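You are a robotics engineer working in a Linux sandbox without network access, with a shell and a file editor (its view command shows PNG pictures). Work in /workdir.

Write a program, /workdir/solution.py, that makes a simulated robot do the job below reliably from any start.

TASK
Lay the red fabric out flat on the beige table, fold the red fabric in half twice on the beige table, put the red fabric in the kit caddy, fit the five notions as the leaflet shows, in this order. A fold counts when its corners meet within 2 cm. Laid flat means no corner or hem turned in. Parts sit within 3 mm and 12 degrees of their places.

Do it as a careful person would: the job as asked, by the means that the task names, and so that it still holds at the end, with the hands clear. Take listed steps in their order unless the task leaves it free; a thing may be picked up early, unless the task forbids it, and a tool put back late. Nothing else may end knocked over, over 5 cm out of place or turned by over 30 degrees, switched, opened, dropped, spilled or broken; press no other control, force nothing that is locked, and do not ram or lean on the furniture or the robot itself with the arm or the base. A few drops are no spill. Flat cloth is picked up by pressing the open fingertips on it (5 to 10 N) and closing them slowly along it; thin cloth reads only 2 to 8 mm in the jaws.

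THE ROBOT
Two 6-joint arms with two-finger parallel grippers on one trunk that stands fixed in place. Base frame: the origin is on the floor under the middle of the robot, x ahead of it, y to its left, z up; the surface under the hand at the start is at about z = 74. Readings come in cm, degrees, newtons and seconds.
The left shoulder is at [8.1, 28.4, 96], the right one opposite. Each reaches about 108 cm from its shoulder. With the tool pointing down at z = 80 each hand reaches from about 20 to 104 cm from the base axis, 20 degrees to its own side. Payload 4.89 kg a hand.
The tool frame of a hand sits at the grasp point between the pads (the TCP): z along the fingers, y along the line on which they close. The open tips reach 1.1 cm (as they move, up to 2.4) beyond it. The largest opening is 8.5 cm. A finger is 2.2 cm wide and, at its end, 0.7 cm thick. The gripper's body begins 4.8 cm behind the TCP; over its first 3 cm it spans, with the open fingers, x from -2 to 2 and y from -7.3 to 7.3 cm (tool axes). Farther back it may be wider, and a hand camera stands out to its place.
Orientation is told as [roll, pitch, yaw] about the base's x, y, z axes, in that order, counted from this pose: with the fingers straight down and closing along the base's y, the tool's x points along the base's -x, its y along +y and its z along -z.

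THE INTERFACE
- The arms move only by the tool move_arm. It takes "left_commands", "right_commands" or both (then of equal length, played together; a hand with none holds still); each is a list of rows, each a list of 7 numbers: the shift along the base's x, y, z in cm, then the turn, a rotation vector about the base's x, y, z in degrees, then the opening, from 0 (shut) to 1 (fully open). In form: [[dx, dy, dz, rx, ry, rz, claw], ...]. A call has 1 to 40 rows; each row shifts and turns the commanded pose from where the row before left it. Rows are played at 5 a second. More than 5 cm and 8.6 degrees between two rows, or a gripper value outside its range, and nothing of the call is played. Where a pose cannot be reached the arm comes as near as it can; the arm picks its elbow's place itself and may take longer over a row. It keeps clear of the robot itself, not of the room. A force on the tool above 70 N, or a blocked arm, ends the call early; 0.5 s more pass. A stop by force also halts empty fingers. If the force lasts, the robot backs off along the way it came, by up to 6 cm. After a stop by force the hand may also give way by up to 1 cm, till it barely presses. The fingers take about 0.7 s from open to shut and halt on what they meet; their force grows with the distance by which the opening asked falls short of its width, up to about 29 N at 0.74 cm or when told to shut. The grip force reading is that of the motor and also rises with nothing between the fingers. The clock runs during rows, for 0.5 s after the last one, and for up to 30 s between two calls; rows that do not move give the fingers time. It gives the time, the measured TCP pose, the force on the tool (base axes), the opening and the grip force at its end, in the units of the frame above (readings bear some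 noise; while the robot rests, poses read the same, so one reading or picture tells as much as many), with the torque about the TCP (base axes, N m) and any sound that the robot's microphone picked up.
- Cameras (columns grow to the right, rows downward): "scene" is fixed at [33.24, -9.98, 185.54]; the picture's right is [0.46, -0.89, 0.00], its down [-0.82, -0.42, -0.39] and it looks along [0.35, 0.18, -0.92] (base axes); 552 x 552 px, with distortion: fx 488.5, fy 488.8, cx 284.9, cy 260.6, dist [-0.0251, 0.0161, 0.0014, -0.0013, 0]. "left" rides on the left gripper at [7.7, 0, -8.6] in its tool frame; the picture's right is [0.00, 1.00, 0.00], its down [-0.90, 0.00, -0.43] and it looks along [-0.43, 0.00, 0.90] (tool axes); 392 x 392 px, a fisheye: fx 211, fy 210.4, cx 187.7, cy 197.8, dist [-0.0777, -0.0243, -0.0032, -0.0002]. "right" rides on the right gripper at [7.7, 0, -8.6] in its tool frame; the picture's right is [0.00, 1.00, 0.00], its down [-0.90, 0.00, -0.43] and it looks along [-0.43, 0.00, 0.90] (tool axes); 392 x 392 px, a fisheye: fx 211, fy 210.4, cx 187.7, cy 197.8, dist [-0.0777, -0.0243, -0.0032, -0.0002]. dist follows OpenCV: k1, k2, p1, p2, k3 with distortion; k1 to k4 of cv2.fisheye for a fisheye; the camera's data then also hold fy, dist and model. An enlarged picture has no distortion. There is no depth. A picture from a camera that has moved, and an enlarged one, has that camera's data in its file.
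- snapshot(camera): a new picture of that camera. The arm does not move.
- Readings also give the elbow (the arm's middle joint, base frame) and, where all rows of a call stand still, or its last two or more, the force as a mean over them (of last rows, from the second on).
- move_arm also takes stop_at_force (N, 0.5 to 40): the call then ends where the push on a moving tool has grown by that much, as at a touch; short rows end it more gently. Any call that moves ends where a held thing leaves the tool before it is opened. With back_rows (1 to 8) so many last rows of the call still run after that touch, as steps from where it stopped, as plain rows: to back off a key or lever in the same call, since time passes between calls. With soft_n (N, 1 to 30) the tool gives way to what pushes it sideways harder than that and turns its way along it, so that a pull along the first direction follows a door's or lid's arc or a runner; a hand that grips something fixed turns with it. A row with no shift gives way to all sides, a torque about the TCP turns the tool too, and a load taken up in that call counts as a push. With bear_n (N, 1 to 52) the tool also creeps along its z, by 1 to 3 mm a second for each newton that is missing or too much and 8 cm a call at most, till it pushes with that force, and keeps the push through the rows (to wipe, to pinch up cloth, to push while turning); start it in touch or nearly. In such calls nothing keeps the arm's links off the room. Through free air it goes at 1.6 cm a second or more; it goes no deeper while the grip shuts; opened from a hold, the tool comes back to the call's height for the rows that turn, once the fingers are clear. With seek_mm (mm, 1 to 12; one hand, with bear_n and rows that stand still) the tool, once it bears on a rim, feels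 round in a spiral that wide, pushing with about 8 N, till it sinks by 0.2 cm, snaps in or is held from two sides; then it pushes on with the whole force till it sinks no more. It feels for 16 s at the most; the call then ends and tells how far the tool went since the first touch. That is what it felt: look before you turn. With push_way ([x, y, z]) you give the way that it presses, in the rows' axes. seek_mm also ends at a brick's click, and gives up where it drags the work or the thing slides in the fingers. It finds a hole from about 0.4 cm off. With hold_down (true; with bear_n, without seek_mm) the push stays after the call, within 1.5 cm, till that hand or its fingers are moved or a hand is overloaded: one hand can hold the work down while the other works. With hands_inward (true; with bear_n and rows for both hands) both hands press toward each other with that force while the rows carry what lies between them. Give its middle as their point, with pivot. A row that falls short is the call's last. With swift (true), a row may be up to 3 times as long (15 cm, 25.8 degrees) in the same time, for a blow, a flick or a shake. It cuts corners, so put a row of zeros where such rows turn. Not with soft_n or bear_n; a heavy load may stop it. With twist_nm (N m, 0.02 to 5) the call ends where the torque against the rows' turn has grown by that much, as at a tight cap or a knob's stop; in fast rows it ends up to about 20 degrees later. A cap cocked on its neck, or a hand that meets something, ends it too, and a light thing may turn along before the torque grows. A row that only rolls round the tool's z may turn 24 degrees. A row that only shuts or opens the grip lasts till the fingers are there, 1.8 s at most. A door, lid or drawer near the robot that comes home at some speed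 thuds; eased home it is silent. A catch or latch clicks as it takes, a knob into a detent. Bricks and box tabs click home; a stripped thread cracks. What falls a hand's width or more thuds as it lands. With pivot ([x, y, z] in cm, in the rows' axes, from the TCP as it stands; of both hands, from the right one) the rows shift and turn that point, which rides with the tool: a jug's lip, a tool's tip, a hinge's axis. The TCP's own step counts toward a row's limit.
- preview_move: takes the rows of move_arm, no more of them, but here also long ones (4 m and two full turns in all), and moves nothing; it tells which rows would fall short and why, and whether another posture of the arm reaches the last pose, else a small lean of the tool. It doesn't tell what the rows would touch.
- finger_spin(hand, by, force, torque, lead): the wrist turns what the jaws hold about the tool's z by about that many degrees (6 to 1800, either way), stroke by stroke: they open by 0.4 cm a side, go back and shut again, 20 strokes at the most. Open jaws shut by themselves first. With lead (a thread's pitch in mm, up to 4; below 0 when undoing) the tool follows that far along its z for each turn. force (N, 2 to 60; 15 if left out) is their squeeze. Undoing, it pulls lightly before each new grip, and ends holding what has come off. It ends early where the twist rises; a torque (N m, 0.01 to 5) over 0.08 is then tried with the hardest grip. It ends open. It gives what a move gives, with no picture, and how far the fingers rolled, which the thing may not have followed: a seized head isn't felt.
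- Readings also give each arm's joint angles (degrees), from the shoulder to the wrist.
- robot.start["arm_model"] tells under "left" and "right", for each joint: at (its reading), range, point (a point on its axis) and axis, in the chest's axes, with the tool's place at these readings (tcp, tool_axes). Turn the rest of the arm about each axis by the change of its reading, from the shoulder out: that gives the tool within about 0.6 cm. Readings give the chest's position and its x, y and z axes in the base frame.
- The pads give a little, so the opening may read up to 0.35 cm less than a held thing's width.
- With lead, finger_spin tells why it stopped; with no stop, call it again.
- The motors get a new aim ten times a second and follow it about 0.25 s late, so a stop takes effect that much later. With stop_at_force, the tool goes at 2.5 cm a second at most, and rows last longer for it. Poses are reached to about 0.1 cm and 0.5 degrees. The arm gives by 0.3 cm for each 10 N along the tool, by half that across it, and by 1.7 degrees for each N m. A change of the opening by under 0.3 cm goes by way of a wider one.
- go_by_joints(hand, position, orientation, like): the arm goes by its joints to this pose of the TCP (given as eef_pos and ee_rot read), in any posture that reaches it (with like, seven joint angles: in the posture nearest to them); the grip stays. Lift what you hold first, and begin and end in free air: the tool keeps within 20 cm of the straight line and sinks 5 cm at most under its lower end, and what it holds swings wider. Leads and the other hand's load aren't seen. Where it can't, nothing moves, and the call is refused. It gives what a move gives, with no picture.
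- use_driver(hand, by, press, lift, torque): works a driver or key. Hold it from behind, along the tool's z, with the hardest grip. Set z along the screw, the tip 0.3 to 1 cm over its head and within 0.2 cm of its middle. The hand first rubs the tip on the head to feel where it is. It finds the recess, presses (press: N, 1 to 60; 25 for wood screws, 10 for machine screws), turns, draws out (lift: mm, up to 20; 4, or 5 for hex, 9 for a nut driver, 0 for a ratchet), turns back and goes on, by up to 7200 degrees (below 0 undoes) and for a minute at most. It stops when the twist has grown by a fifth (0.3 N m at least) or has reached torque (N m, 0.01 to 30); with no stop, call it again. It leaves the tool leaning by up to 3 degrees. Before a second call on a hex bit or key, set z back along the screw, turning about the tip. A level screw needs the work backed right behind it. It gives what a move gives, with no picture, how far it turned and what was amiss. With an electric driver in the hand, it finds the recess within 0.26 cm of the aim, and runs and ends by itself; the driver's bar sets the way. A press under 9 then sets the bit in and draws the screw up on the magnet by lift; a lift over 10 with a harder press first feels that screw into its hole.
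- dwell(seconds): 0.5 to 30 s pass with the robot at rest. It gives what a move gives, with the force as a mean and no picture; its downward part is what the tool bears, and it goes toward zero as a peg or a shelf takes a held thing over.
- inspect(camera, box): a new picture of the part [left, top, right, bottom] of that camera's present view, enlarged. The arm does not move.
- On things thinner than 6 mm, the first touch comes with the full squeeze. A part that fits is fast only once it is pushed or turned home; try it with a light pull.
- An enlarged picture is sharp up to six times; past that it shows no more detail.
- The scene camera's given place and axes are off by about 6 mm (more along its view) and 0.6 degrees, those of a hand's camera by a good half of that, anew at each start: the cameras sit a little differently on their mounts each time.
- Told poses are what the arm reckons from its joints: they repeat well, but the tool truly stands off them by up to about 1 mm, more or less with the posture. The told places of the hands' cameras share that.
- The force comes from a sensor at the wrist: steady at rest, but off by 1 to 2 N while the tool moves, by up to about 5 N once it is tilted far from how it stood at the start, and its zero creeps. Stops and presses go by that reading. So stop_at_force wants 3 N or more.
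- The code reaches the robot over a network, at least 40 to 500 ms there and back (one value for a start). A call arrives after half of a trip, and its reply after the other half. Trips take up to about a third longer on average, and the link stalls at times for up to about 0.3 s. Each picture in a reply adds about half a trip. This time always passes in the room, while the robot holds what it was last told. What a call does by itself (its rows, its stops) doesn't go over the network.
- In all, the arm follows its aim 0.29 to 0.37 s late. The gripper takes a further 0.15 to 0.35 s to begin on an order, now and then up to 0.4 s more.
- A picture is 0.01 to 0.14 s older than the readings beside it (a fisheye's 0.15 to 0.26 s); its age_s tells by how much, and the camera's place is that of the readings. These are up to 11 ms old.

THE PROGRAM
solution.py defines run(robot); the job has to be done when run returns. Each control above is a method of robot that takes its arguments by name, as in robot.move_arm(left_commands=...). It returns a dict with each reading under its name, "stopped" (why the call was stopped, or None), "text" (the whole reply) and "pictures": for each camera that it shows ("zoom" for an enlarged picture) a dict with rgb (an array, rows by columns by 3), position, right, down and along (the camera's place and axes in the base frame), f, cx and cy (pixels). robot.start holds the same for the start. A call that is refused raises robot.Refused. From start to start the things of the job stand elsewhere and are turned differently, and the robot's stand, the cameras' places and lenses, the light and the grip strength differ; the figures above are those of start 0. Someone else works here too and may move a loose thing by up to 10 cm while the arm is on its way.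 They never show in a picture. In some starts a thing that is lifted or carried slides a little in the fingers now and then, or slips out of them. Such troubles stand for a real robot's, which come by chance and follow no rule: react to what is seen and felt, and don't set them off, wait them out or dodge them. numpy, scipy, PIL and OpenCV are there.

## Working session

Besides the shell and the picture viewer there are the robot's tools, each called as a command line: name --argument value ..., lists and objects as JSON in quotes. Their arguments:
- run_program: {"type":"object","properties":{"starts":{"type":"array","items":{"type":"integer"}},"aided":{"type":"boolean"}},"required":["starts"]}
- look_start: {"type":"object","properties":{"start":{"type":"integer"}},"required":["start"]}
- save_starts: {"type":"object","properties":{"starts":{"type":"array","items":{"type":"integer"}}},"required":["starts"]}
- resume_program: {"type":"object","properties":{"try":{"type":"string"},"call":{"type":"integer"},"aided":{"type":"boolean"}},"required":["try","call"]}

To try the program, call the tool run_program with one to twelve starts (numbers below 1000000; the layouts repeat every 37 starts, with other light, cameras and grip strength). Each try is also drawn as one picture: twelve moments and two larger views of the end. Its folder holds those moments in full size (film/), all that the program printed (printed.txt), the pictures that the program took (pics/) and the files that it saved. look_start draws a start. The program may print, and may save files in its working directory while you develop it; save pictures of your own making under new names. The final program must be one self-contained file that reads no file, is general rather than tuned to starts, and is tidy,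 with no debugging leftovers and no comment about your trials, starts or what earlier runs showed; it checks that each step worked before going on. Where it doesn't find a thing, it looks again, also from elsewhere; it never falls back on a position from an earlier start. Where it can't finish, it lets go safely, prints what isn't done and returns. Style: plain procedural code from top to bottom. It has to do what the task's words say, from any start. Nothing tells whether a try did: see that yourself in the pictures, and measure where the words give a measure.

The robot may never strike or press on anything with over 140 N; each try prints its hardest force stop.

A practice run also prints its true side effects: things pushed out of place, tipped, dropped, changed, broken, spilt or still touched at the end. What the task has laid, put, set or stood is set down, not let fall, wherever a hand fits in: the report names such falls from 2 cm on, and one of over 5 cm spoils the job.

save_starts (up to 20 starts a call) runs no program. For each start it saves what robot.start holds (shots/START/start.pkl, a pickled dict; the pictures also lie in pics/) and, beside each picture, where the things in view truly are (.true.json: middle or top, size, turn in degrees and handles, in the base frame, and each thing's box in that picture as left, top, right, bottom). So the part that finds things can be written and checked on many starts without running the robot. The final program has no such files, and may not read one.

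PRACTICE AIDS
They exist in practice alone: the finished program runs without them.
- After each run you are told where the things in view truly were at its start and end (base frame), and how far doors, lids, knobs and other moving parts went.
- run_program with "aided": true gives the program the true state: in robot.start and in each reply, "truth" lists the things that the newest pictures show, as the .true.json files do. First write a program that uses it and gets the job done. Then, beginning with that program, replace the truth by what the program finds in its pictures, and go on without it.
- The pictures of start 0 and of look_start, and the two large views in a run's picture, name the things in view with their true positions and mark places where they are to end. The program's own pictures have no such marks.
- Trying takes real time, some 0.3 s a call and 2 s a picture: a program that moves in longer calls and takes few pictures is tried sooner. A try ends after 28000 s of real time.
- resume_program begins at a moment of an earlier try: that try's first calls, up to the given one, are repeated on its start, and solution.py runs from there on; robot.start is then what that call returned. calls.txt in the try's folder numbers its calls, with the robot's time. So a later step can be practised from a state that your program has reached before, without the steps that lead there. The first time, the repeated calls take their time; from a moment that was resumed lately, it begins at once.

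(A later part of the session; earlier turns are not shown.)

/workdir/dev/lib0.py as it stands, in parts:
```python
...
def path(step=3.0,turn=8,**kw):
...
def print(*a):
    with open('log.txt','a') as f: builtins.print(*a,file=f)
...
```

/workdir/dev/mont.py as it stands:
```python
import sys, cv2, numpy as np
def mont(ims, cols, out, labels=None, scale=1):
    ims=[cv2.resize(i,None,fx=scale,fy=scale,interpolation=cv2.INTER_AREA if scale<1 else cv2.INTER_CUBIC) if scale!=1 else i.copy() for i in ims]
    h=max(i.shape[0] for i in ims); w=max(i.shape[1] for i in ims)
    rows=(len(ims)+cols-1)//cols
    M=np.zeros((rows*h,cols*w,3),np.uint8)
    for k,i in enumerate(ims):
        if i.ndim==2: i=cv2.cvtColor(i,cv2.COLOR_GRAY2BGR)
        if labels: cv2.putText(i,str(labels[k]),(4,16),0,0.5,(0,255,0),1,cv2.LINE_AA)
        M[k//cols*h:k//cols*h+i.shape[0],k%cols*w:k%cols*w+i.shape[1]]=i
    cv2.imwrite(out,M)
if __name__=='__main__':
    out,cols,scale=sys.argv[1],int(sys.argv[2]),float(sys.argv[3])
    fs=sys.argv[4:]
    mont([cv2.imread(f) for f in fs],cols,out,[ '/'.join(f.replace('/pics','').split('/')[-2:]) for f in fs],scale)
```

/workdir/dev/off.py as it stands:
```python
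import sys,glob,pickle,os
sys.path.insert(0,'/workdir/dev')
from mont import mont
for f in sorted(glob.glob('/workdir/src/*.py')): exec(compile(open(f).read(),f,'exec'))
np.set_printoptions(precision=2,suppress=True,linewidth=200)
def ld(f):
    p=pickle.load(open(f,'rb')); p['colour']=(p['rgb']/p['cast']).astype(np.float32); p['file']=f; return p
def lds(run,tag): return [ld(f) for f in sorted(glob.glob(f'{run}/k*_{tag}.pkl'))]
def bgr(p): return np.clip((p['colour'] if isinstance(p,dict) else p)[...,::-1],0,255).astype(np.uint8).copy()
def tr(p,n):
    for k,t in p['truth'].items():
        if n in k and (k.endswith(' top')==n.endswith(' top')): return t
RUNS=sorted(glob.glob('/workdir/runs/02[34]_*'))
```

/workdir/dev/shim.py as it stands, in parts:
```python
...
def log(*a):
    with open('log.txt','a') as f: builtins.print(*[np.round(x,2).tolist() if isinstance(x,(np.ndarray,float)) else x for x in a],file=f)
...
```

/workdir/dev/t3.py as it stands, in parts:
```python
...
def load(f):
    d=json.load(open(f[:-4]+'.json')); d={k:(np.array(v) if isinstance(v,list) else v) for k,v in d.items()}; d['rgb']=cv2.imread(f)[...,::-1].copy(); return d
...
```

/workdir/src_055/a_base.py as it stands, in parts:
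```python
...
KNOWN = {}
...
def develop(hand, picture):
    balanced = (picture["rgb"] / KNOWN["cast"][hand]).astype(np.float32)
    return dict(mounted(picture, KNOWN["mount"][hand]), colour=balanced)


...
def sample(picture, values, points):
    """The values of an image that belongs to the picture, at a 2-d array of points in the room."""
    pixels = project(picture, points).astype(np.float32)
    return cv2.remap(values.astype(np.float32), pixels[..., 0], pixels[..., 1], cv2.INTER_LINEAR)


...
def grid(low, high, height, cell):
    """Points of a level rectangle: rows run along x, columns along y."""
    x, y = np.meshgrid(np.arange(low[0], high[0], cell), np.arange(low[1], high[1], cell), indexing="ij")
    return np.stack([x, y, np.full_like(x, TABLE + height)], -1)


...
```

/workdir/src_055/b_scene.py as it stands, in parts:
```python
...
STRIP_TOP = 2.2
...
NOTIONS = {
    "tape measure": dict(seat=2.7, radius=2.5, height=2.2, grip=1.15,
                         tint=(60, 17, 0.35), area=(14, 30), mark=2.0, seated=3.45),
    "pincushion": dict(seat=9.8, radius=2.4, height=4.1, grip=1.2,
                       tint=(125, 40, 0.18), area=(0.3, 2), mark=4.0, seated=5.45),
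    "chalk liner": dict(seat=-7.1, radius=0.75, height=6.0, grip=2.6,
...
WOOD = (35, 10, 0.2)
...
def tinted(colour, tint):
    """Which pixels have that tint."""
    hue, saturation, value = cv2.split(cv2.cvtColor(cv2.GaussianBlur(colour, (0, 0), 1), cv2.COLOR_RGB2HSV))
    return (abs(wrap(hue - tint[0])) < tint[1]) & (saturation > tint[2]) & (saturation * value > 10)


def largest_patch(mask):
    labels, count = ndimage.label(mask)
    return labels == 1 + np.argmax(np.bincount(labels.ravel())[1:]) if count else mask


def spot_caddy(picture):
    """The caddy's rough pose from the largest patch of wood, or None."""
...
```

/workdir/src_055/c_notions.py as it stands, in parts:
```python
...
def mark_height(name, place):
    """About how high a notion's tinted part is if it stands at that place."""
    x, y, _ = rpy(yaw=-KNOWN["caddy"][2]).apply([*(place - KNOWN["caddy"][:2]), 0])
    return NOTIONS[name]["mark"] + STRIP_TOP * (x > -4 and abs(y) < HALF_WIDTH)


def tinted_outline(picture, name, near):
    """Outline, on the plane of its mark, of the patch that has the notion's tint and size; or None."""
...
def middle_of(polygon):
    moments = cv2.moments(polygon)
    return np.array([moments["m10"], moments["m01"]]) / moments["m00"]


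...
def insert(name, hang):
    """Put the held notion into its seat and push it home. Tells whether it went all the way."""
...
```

```bash
cd /workdir && cat src/c_notions.py
```

```text
# ---------------------------------------------------------------- finding the notions

def tint_map(picture, name, points, tint):
    """Which points show the tint. The thimble mirrors the wood it stands on and is much like the tape measure."""
    colour = sample(picture, picture["colour"], points)
    if name != "thimble":
        return tinted(colour, tint)
    hidden = np.zeros(picture["rgb"].shape[:2], np.uint8)
    if "tape measure" in KNOWN["places"]:
        middle = KNOWN["places"]["tape measure"]
        shape = [above(middle + 2.9 * heading(angle), z) for angle in range(0, 360, 30) for z in (0, 3.4)]
        cv2.fillConvexPoly(hidden, cv2.convexHull(project(picture, shape).clip(-9999, 9999).astype(np.int32)), 1)
    return (tinted(colour, tint) | tinted(colour, BRASS_ON_WOOD)) & (sample(picture, hidden, points) < 0.5)


def survey_notions(shift=0):
    """Rough places of the loose notions: where most views agree on each one's tint."""
    caddy = KNOWN["caddy"][:2]
    pictures = []
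    for offset in ((-2, -25), (10, -18), (-2, -6), (-2, 8), (12, 20), (-2, 28)):
        hover("left", above(caddy + offset + (shift, 0), 18), rpy())
        pictures.append(snapshot("left"))
    for name, notion in NOTIONS.items():
        if name in KNOWN["fitted"]:
            continue
        votes, tint = 0, TOMATO if name == "pincushion" else notion["tint"]
        for height in (notion["mark"], notion["mark"] / 2 + 0.5):
            points = grid((KNOWN["table"][0], caddy[1] - 60), caddy + (26, 50), height, 0.2)
            votes += sum(tint_map(picture, name, points, tint) & in_view(picture, points) for picture in pictures)
        votes = ndimage.gaussian_filter(votes.astype(float), 2 * notion["radius"] + 1)
        if votes.max() > 0.8:
            KNOWN["places"][name] = points.reshape(-1, 3)[votes.argmax(), :2]


def mark_height(name, place):
    """About how high a notion's tinted part is if it stands at that place."""
    x, y, _ = rpy(yaw=-KNOWN["caddy"][2]).apply([*(place - KNOWN["caddy"][:2]), 0])
    return NOTIONS[name]["mark"] + STRIP_TOP * (x > -4 and abs(y) < HALF_WIDTH)


def tinted_outline(picture, name, near):
    """Outline, on the plane of its mark, of the patch that has the notion's tint and size; or None."""
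    points = grid(near - 14, near + 14, mark_height(name, near), 0.05)
    shown = tint_map(picture, name, points, NOTIONS[name]["tint"]) & (points[..., 0] > KNOWN["table"][0] - 2)
    shown = cv2.morphologyEx(shown.astype(np.uint8), cv2.MORPH_OPEN, np.ones((3, 3)))
    shown = cv2.morphologyEx(shown, cv2.MORPH_CLOSE, np.ones((9, 9)))
    contours, _ = cv2.findContours(shown, cv2.RETR_EXTERNAL, cv2.CHAIN_APPROX_SIMPLE)
    hulls = [(points[0, 0, :2] + 0.05 * cv2.convexHull(contour)[:, 0, ::-1]).astype(np.float32)
             for contour in contours]
    least, most = NOTIONS[name]["area"]
    hulls = [hull for hull in hulls if least < cv2.contourArea(hull) < most]
    return min(hulls, key=lambda hull: length(middle_of(hull) - near), default=None)


def middle_of(polygon):
    moments = cv2.moments(polygon)
    return np.array([moments["m10"], moments["m01"]]) / moments["m00"]


def cap_direction(name, middle, views):
    """If a pen-shaped notion lies on its side, the angle from its foot to its white end; else None."""
    notion = NOTIONS[name]
    moments = [cv2.moments(hull) for _, hull in views]
    first, second = (angle_of((each["mu20"] - each["mu02"], 2 * each["mu11"])) / 2 for each in moments)
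    if "barrel" not in notion or abs(wrap(first - second, 180)) > 25:
        return None

    def whiteness(angle):
        beyond = [[middle + [*(along * heading(angle) + across * heading(angle + 90)), 0]
                   for along in notion["barrel"] / 2 + np.linspace(0.6, 1.6, 11)]
                  for across in (-notion["radius"] - 0.4, 0, notion["radius"] + 0.4)]
        return sum(np.median(sample(picture, picture["rgb"][..., 2], beyond), 1) @ (-1, 2, -1) for picture, _ in views)

    axis = (first + wrap(second, 180, first)) / 2
    return max((axis, axis + 180), key=whiteness)


def ground_level(picture, place, radius):
    """How high the ground around a place is: that of the dark mat, of the table or in between."""
    ring = np.array([[above(place + radius * heading(angle), MAT_TOP) for angle in range(0, 360, 10)]])
    colour = sample(picture, picture["colour"], ring)[0]
    ground = colour[colour.min(1) > 0.72 * colour.max(1)]
    return MAT_TOP * (np.mean((ground[:, 2] > 1.06 * ground[:, 0]) & (ground.max(1) < 120)) if len(ground) else 0.5)


def sight_notion(name):
    """Look at a notion from two sides. Gives the middle of its tinted part and the ground's height, or None."""
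    near, views, sightings = KNOWN["places"][name], [], []
    for side in (-6, 6):
        hover("left", above(near + (0, side), 11), rpy())
        picture = close_up("left", above(near, 2.5), (4, 4, 3))
        hull = tinted_outline(picture, name, near)
        if hull is None or length(middle_of(hull) - near) > 2:
            hull = tinted_outline(snapshot("left"), name, near)
            if hull is None:
                del KNOWN["places"][name]
            else:
                KNOWN["places"][name] = middle_of(hull)
            return None
        views.append((picture, hull))
        sightings.append((picture, above(middle_of(hull), mark_height(name, near))))
    middle = crossing(sightings)
    KNOWN["places"][name], KNOWN["lying"][name] = middle[:2], cap_direction(name, middle, views)
    foot = middle[2] - TABLE - NOTIONS[name]["mark" if KNOWN["lying"][name] is None else "radius"]
    if foot > 1:
        return middle, min(foot, STRIP_TOP)
    return middle, ground_level(picture, middle[:2], NOTIONS[name]["radius"] + 0.5)


def find_notion(name):
    for attempt in range(6):
        if name not in KNOWN["places"]:
            survey_notions(shift=2 * attempt)
        sighting = name in KNOWN["places"] and sight_notion(name)
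        if sighting:
            return sighting
    raise RuntimeError(f"the {name} wasn't found")


# ---------------------------------------------------------------- handling the notions

def obstacles(name):
    """Rows of x, y, radius and height for all that stands near the notions, but for this one."""
    found = [[*seat_of("thimble"), 0.8, TRAY_RIM]] + [[*place, 3.5, 3.5] for place in KNOWN["heap"]]
    for x in np.arange(-3, 24.1, 1.5):
        for y in np.linspace(1 - HALF_WIDTH, HALF_WIDTH - 1, 18):
            found.append([*placed(KNOWN["caddy"], [x, y, 0])[:2], 1.1, STRIP_TOP if x < 4 else TRAY_RIM])
    for neighbour in set(KNOWN["places"]) - {name}:
        place, notion, cap = KNOWN["places"][neighbour], NOTIONS[neighbour], KNOWN["lying"].get(neighbour)
        foot = SEAT_FLOOR if neighbour in KNOWN["fitted"] else MAT_TOP
        if cap is None:
            found.append([*place, notion["radius"], foot + notion["height"]])
        else:
            found += [[*place + along * heading(cap), notion["radius"], foot + 2 * notion["radius"]]
                      for along in range(-2, 5)]
    return np.array(found)


def seat_of(name):
    return placed(KNOWN["caddy"], [0, NOTIONS[name]["seat"], 0])[:2]


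def hand_room(things, place, turned, gap):
    """Least distance from the things to the fingers, the gripper's body and its camera at that pose."""
    shape = [(x, y, z) for x in (-5, -7.5, -10) for y in (-2.5, 0, 2.5) for z in (6.5, 11)]
    for back in np.arange(0, 14, 0.5):
        wide = np.interp(back, (3.4, 3.5, 10, 10.5), (1.15, 2, 2, 4))
        spread = min(gap / 2 + 0.8 + 0.17 * back + 0.7 * max(back - 3.2, 0), 7.3)
        shape += [(x, y, back - tip_reach(gap)) for x in (-wide, 0, wide) for y in np.linspace(-spread, spread, 9)]
    points = place + turned.apply(shape)
    beside = np.linalg.norm(points[:, None, :2] - things[:, :2], axis=2) - things[:, 2]
    return np.maximum(beside, points[:, 2:] - TABLE - things[:, 3]).min()


def holds(name):
    return -0.8 < opening("left") - 2 * NOTIONS[name]["radius"] < 0.25


def let_go(gap):
    move({"left": [(None, None, gap)]}, rest=2)
    move({"left": [position("left") + 3 * UP]}, step=0.8)
    move({"left": [above(position("left"), 12)]})


def grip_notion(name, place, turned, gap):
    """Come down over a notion and close on it. Tells whether the jaws hold something of its width."""
    move({"left": [(above(place, 12), turned, gap), place + 2.5 * UP]}, rest=1)
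    if move({"left": [place + 0.3 * UP]}, step=0.5, stop_at_force=5):
        move({"left": [above(place, 12)]})
        return False
    move_exactly("left", place, turned)
    move({"left": [(None, None, gap - 0.6), (None, None, gap - 1.2), (None, None, 0)]}, rest=2)
    if holds(name):
        return True
    let_go(gap)
    return False


def plan_grip(name, middle, ground):
    """The grip with most room: that room, the pose, and the TCP's height over the foot once upright."""
    notion, things, cap = NOTIONS[name], obstacles(name), KNOWN["lying"][name]
    gap, reach = 2 * notion["radius"] + 1.2, tip_reach(2 * notion["radius"])
    if cap is None:
        hang = notion["grip"] + reach
        grips = [((above(middle, ground + hang), rpy(yaw=yaw), gap), hang)
                 for yaw in sorted(range(-45, 135, 15), key=lambda yaw: abs(yaw - 90))]
    else:
        grips = []
        for tilt, flip in ((45, 0), (30, 0), (20, 180)):
            turned, axis = lean(cap, -tilt, cap + flip), ground + 0.85 + 0.5 * np.sin(np.radians(tilt))
            place = above(middle[:2] + 1.3 * heading(cap), axis) + (reach - 0.4) * turned.apply(UP)
            if reachable({"left": [(above(place, 12), turned), place]}):
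                grips.append(((place, turned, gap), notion["barrel"] / 2 + 1.3 + (reach - 0.4) * np.sin(np.radians(tilt))))
    if not grips:
        raise RuntimeError(f"the {name} lies out of reach")
    return max(((hand_room(things, *pose), pose, hang) for pose, hang in grips), key=lambda grip: min(grip[0], 0.8))


def carry(name, hang, goal, height, turned):
    """Carry the held notion till its foot is that high over goal, keeping it as low as the way allows."""
    things, start = obstacles(name), position("left")[:2]
    margin = things[:, 2] + NOTIONS[name]["radius"] + 1 + 0.35 * things[:, 3]

    def route(via):
        stops = np.vstack([np.linspace(first, last, int(length(last - first) / 1.5) + 2)
                           for first, last in ((start, via), (via, goal))])
        close = np.linalg.norm(stops[:, None] - things[:, :2], axis=2) < margin
        return np.column_stack([stops, np.max(close * (things[:, 3] + 0.4), axis=1) + 0.8])

    vias = [(start + goal) / 2 + (x, y) for x in range(-12, 13, 4) for y in range(-12, 13, 6)]
    best = min((route(via) for via in vias if KNOWN["table"][0] + 3 < via[0] < KNOWN["caddy"][0] + 9),
               key=lambda stops: np.sum(1 + np.maximum(stops[:, 2] - 3, 0) ** 2))
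    way = [(above(stop, stop[2] + hang), turned) for stop in best]
    move({"left": [way[0][0], *way, above(goal, height + hang)]}, step=2, rest=1)
    return holds(name)


def free_spots(name):
    """Level places for a notion that are out of the fabric's way and clear of all else, the nearest first."""
    things, front, middle = obstacles(name), KNOWN["table"][0], KNOWN["mat"]
    spots = [np.array([front + x, middle + y]) for x in (5, 7, 9) for y in range(-10, 12, 2)]
    spots += [np.array([front + x, middle + y]) for x in range(6, 30, 4) for y in range(20, 42, 4)]
    wanted = NOTIONS[name]["radius"] + np.where(things[:, 2] == 1.1, 1.8, 3.5)
    roomy = [spot for spot in spots if np.all(np.linalg.norm(things[:, :2] - spot, axis=1) - things[:, 2] > wanted)]
    return sorted(roomy, key=lambda spot: length(spot - position("left")[:2]))


def set_down(name, hang):
    """Lower the held notion till it stands, and let go of it."""
    if holds(name):
        move({"left": [above(position("left"), hang - 1)]}, step=0.15, stop_at_force=3)
    KNOWN["places"][name], KNOWN["lying"][name] = position("left")[:2], None
    let_go(2 * NOTIONS[name]["radius"] + 1.2)


def set_aside(name, hang):
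    carry(name, hang + 1.2, free_spots(name)[0], 0.8, rpy(yaw=90))
    set_down(name, hang)


def stand_up(name, hang):
    """Turn the held notion, which lay on its side, upright and stand it on a free spot."""
    things, cap = obstacles(name), KNOWN["lying"][name]
    move({"left": [above(position("left"), 12)]}, step=2)
    for spot, toward in [(spot, toward) for spot in free_spots(name) for toward in (-20, -50, 10, -90)]:
        turned = lean(toward, 90, toward - cap) * orientation("left")
        ways = {"left": [(above(spot, 9 + hang), turned), above(spot, 1.2 + hang)]}
        if hand_room(things, above(spot, hang), turned, 4) > 1.5 and reachable(ways):
            move(ways, step=2.5, rest=1)
            set_down(name, hang)
            return
    raise RuntimeError(f"there is no room to stand the {name} up")


def take_notion(name, make_room=True):
    """Find a notion and pick it up, upright. Gives the TCP's height over its foot."""
    for attempt in range(8):
        middle, ground = find_notion(name)
        room, pose, hang = plan_grip(name, middle, ground)
        near = sorted((length(place - middle[:2]) - NOTIONS[neighbour]["radius"], neighbour)
                      for neighbour, place in KNOWN["places"].items() if neighbour not in (name, *KNOWN["fitted"]))
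        if make_room and attempt < 3 and room < 0.1 and near and near[0][0] < 7:
            set_aside(near[0][1], take_notion(near[0][1], make_room=False))
        elif grip_notion(name, *pose):
            if KNOWN["lying"][name] is None:
                return hang
            stand_up(name, hang)
    raise RuntimeError(f"the {name} couldn't be picked up")


def insert(name, hang):
    """Put the held notion into its seat and push it home. Tells whether it went all the way."""
    entry, floor = (TRAY_RIM, STRIP_TOP) if name == "thimble" else (STRIP_TOP, SEAT_FLOOR)
    turned = rpy(yaw=KNOWN["caddy"][2] + 90)

    def proud():
        return position("left")[2] - TABLE - hang - floor

    if not carry(name, hang, seat_of(name), entry + 1.2, turned):
        return False
    move_exactly("left", above(seat_of(name), entry + 1.2 + hang), turned)
    move({"left": [above(position("left"), floor - 1 + hang)]}, step=0.15, stop_at_force=8)
    if holds(name) and proud() > 0.4:
        KNOWN["readings"] = KNOWN["robot"].move_arm(left_commands=[[0] * 7] * 5, bear_n=9, seek_mm=4)
    return holds(name) and abs(proud()) < 0.55


def sits_in_seat(name):
    """Look whether a notion sits in its seat, and note it as fitted if so."""
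    find_caddy(hidden=[name])
    middle, _ = find_notion(name)
    if length(middle[:2] - seat_of(name)) < 0.5 and middle[2] - TABLE < NOTIONS[name]["seated"]:
        KNOWN["fitted"].append(name)
        KNOWN["lying"][name] = None
    return name in KNOWN["fitted"]


def fit_notion(name):
    """Fit a notion into its seat. After a miss it is first stood on a free spot, where it comes level again."""
    for _ in range(5):
        hang = take_notion(name)
        if insert(name, hang) or not holds(name):
            KNOWN["places"][name] = position("left")[:2]
            let_go(2 * NOTIONS[name]["radius"] + 0.6)
            if sits_in_seat(name):
                return
            hang = take_notion(name)
        set_aside(name, hang)
        find_caddy()
    raise RuntimeError(f"the {name} wouldn't go into its seat")


def clear_table():
    """Set aside the notions that stand where the fabric is to be spread."""
    survey_notions()
    for name in NOTIONS:
        if name not in KNOWN["places"]:
            find_notion(name)
    for _ in range(10):
        name = min(KNOWN["places"], key=lambda name: KNOWN["places"][name][1] - NOTIONS[name]["radius"])
        if KNOWN["places"][name][1] - NOTIONS[name]["radius"] > KNOWN["mat"] - 16:
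            return
        set_aside(name, take_notion(name))
```

```bash
cd /workdir && sed -n '392,401p;450,468p' runs/055_start90/calls.txt | awk '{printf "%s:%s ",$1,$4}'; echo; ls runs/055_start90/pics | grep -v json | tail -75 | tr '\n' ' '; echo; cat dev/lib0.py | head -30; grep -E '^> (find_caddy|sight|insert|sits|seat|fit)' runs/055_start79/log.txt | cut -c1-150 | tail -26
```

```text
392:snapshot 393:preview_move 394:move_arm 395:snapshot 396:preview_move 397:move_arm 398:inspect 399:preview_move 400:move_arm 401:inspect 450:move_arm 451:move_arm 452:move_arm 453:preview_move 454:move_arm 455:snapshot 456:preview_move 457:move_arm 458:snapshot 459:preview_move 460:move_arm 461:snapshot 462:preview_move 463:move_arm 464:snapshot 465:move_arm 466:move_arm 467:preview_move 468:move_arm 
050_right.png 056_right.png 061_left.png 064_left.png 068_left.png 071_left.png 075_left.png 078_left.png 082_zoom.png 085_zoom.png 104_zoom.png 108_zoom.png 124_right.png 136_right.png 148_left.png 150_left.png 164_right.png 167_right.png 183_left.png 194_left.png 210_right.png 212_right.png 227_right.png 248_left.png 255_right.png 267_right.png 288_right.png 300_right.png 320_right.png 332_right.png 337_right.png 349_right.png 369_right.png 381_right.png 399_right.png 413_right.png 421_right.png 435_right.png 443_right.png 446_left.png 449_zoom.png 452_zoom.png 463_right.png 479_left.png 487_left.png 490_zoom.png 493_zoom.png 509_left.png 512_left.png 515_left.png 518_left.png 523_zoom.png 526_zoom.png 542_left.png 545_left.png 548_left.png 551_left.png 556_zoom.png 559_zoom.png 575_left.png 578_left.png 581_left.png 584_left.png 590_zoom.png 593_zoom.png 608_left.png 611_left.png 614_left.png 617_left.png 622_zoom.png 625_zoom.png 641_left.png 644_left.png 647_left.png 650_left.png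 
import time, pickle
import cv2
import numpy as np
from scipy.spatial.transform import Rotation as Rot
HANDS=('left','right')
S={}
DOWN=np.diag([-1.,1.,-1.])
def begin(robot):
    S.update(robot=robot,read=robot.start,claw={h:(1.0 if robot.start[h+'_opening']>8 else 0.0 if robot.start[h+'_opening']<1.5 else robot.start[h+'_opening']/8.5) for h in HANDS},truth=robot.start.get('truth'),t0=time.time())
def pos(h): return np.array(S['read'][h+'_eef_pos'],float)
def rot(h): return Rot.from_euler('xyz',S['read'][h+'_ee_rot'],degrees=True)
def rpy(r=0,p=0,y=0): return Rot.from_euler('xyz',[r,p,y],degrees=True)
def axes(z,y):
    z=np.array(z,float); z/=np.linalg.norm(z); y=np.array(y,float); y-=z*(y@z); y/=np.linalg.norm(y)
    return Rot.from_matrix(np.column_stack([np.cross(y,z),y,z])@DOWN)
def note(r):
    if r.get('truth'): S['truth']=r['truth']
def true(name):
    for t in S['truth']:
        if name in t['name'] and 'centre' in t: return t
def play(rows,**kw):
    t=time.time()
    r=S['robot'].move_arm(**{h+'_commands':[[float(v) for v in x] for x in rs] for h,rs in rows.items()},**kw)
    S['read']=r; note(r)
    for h,rs in rows.items(): S['claw'][h]=rs[-1][6]
    extra=[l for l in r['text'].split('\n') if not l.startswith(('left_','right_','chest','time_s','left joints','right joints'))]
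    print('t=%.1f real %.1f'%(r['time_s'],time.time()-t),*[(h[0],len(rows[h]),r[h+'_eef_pos'],r[h+'_ee_rot'],r[h+'_contact_force'],r[h+'_opening'],r[h+'_gripper_force']) for h in rows],extra or '')
    return r
def go(step=4.5,turn=8,**kw):
    goals={h:kw.pop(h) for h in HANDS if h in kw}
> sits_in_seat #585 t1124 pincushion -> True 
> fit_notion #585 t1124 pincushion -> None 
> sight_notion #591 t1129 chalk liner -> [[60.29, 38.69, 75.91], 0.29] [[-0.11, -0.01, -1.39], 0, None]
> insert #603 t1152 chalk liner 5.0 -> True [1.1, 1.5]
> find_caddy #618 t1168 -> None [-10.61, -0.03, -0.08]
> sight_notion #622 t1171 chalk liner -> None -
> sight_notion #647 t1190 chalk liner -> None -
> sight_notion #672 t1210 chalk liner -> None -
> sight_notion #712 t1243 chalk liner -> None -
> sight_notion #734 t1260 chalk liner -> None -
> sight_notion #742 t1267 glue pen -> [[58.47, 44.11, 76.16], 0.29] [[-0.13, 0.01, -1.74], 0, None]
> insert #755 t1293 glue pen 5.78 -> True [1.06, 1.97]
> find_caddy #770 t1308 -> None [-10.65, -0.02, -0.15]
> sight_notion #776 t1314 glue pen -> [[70.23, 37.3, 77.78], 1.48] [[-0.37, 0.2, -0.92], 0, None]
> seat glue [0.45, 3.78] -> 
> sits_in_seat #776 t1314 glue pen -> True 
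> fit_notion #776 t1314 glue pen -> None 
> sight_notion #782 t1318 thimble -> [[73.9, 57.99, 74.77], 0.0] [[-0.2, -0.01, -0.33], 0, None]
> sight_notion #793 t1335 thimble -> None -
> sight_notion #799 t1339 thimble -> [[81.97, 59.7, 74.86], 0.0] [[-0.13, 0.0, -0.24], 0, None]
> insert #810 t1365 thimble 2.83 -> True [2.19, 1.84]
> find_caddy #825 t1381 -> None [-10.6, -0.04, -0.17]
> sight_notion #831 t1387 thimble -> [[70.29, 28.96, 77.16], 2.16] [[-0.21, -0.04, -0.14], 0, None]
> seat thimble [0.18, 3.16] -> 
> sits_in_seat #831 t1387 thimble -> True 
> fit_notion #831 t1387 thimble -> None 
```

```bash
cd /workdir && ls runs/055_start79/pics | grep -v json | tail -62 | head -36 | tr '\n' ' '; cat runs/055_start90/pics/509_left.json | head -c 600; cat >> dev/off.py <<'E'
import json
def state_of(run):
    return eval([l for l in open(f'/workdir/runs/{run}/log.txt') if l.startswith('STATE')][0][6:])
def setup(run):
    KNOWN.update(lying={},fitted=[],heap=[])
    for k,v in state_of(run).items(): KNOWN[k]={a:np.array(b) for a,b in v.items()} if isinstance(v,dict) else np.array(v)
def pic(run,name,hand='left'):
    f=f'/workdir/runs/{run}/pics/{name}'; j=json.load(open(f+'.json')); p={k:np.array(v) if isinstance(v,list) else v for k,v in j.items()}
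    p['rgb']=cv2.imread(f+'.png')[...,::-1].copy(); return develop(hand,p)
E
cat > /tmp/t.py <<'E'
import sys; sys.path.insert(0,'/workdir/dev')
from off import *
ims=[];lab=[]
r='055_start90'; setup(r)
for n in '446 509 512 515 518'.split():
    p=pic(r,n+'_left'); ims.append(bgr(p)); lab.append(n); print(n,spot_caddy(p))
for n in '446 509 512 515 518'.split():
    p=pic(r,n+'_left'); points = grid((30, -30), (125, 95), STRIP_TOP + 0.5, 0.25)
    c=sample(p,p['colour'],points); t=tinted(c,WOOD); w=ndimage.binary_fill_holes(t); q=largest_patch(ndimage.binary_opening(w,np.ones((17,17))))
    im=bgr(c); im[w]=(255,0,0); im[t]=(0,255,0); im[q]=im[q]//2+(0,0,127); ims.append(cv2.resize(im[130:326,120:316],(392,392))); lab.append(n)
mont([cv2.resize(i,(330,330)) for i in ims],5,'/workdir/v/a.png',lab)
E
python3 /tmp/t.py
```

```text
677_zoom.png 678_left.png 681_left.png 684_left.png 687_left.png 690_left.png 693_left.png 696_left.png 699_zoom.png 702_zoom.png 703_left.png 706_left.png 709_left.png 712_left.png 715_left.png 718_left.png 721_left.png 724_zoom.png 727_zoom.png 728_left.png 731_left.png 735_left.png 738_left.png 741_left.png 744_left.png 747_left.png 750_left.png 753_left.png 756_left.png 759_left.png 762_left.png 765_left.png 768_zoom.png 769_left.png 772_left.png 775_left.png {"position": [58.36, 31.84, 112.55], "right": [-0.0032, 1.0, 0.0042], "down": [0.901, 0.0011, 0.4337], "along": [0.4337, 0.0052, -0.901], "f": 211.0, "cx": 187.7, "cy": 197.8, "fy": 210.4, "dist": [-0.0777, -0.0243, -0.0032, -0.0002], "model": "fisheye", "age_s": 0.212}446 [74.75 25.25  0.  ]
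509 None
512 None
515 None
518 None
```

View /workdir/v/a.png

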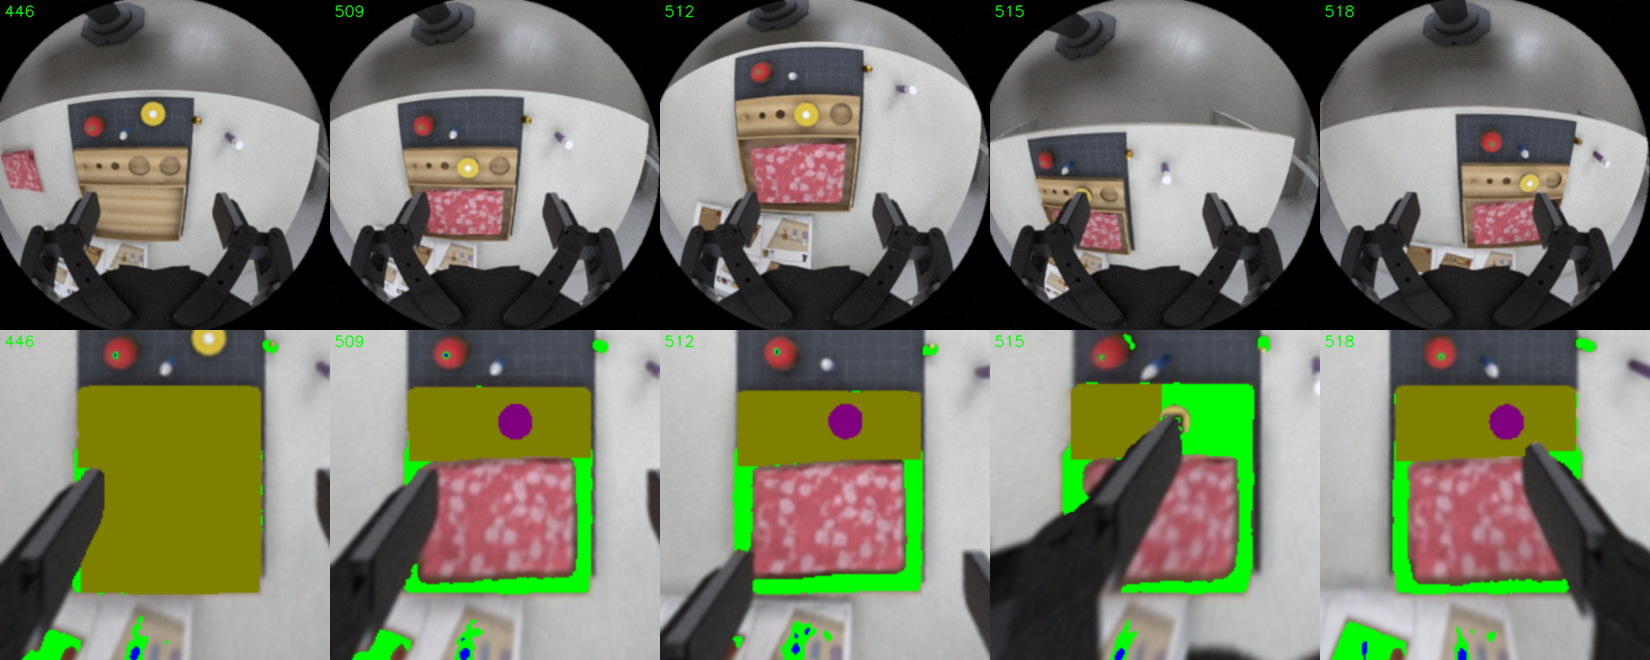

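```bash
cd /workdir && cat > /tmp/t.py <<'E'
import sys; sys.path.insert(0,'/workdir/dev')
from off import *
ims=[];lab=[];im2=[]
r='055_start79'; setup(r); near=np.array([70.6,32.8]); name='chalk liner'
for n in '674_zoom 677_zoom 678_left 699_zoom 702_zoom'.split():
    p=pic(r,n); ims.append(bgr(p)); lab.append(n)
    points = grid(near - 4, near + 4, mark_height(name, near), 0.05); c=sample(p,p['colour'],points); t=tinted(c,NOTIONS[name]['tint'])
    h=tinted_outline(p,name,near); print(n,t.sum()*.0025,None if h is None else (cv2.contourArea(h),middle_of(h)))
    im=bgr(c); im[t]=im[t]//2+(0,127,0); im2.append(im)
mont([cv2.resize(i,(300,300)) for i in ims+im2],5,'/workdir/v/a.png',lab*2)
E
python3 /tmp/t.py; grep -h '^> seat' runs/055_*/log.txt | sort | awk '{a[$3]=a[$3] $4 $5} END{for(k in a) print k,a[k]}'
```

```text
674_zoom 0.0 None
677_zoom 0.645 None
678_left 0.34 None
699_zoom 0.935 (1.00499736785423, array([70.22, 32.65]))
702_zoom 0.64 None
tape [0.03,3.17][0.04,3.13][0.04,3.17][0.06,3.14][0.06,3.16][0.07,3.15][0.07,3.21][0.11,3.11][0.11,3.13][0.12,3.23][0.18,3.25]
thimble [0.04,3.22][0.04,3.27][0.07,3.23][0.07,3.29][0.08,3.17][0.09,3.21][0.11,3.13][0.11,3.23][0.15,3.24][0.16,3.16][0.18,3.16]
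chalk [0.02,3.39][0.03,3.43][0.04,3.46][0.04,3.5][0.06,3.47][0.07,3.5][0.1,3.49][0.11,3.39][0.13,3.52][0.19,3.38]
pincushion [0.0,5.13][0.05,5.15][0.06,5.1][0.06,5.21][0.07,5.11][0.07,5.12][0.07,5.17][0.08,5.15][0.1,5.19][0.11,5.1][0.12,5.19]
glue [0.03,3.74][0.04,3.77][0.05,3.7][0.07,3.64][0.07,3.82][0.13,3.62][0.16,3.71][0.16,3.7][0.21,3.87][0.23,3.74][0.45,3.78]
```

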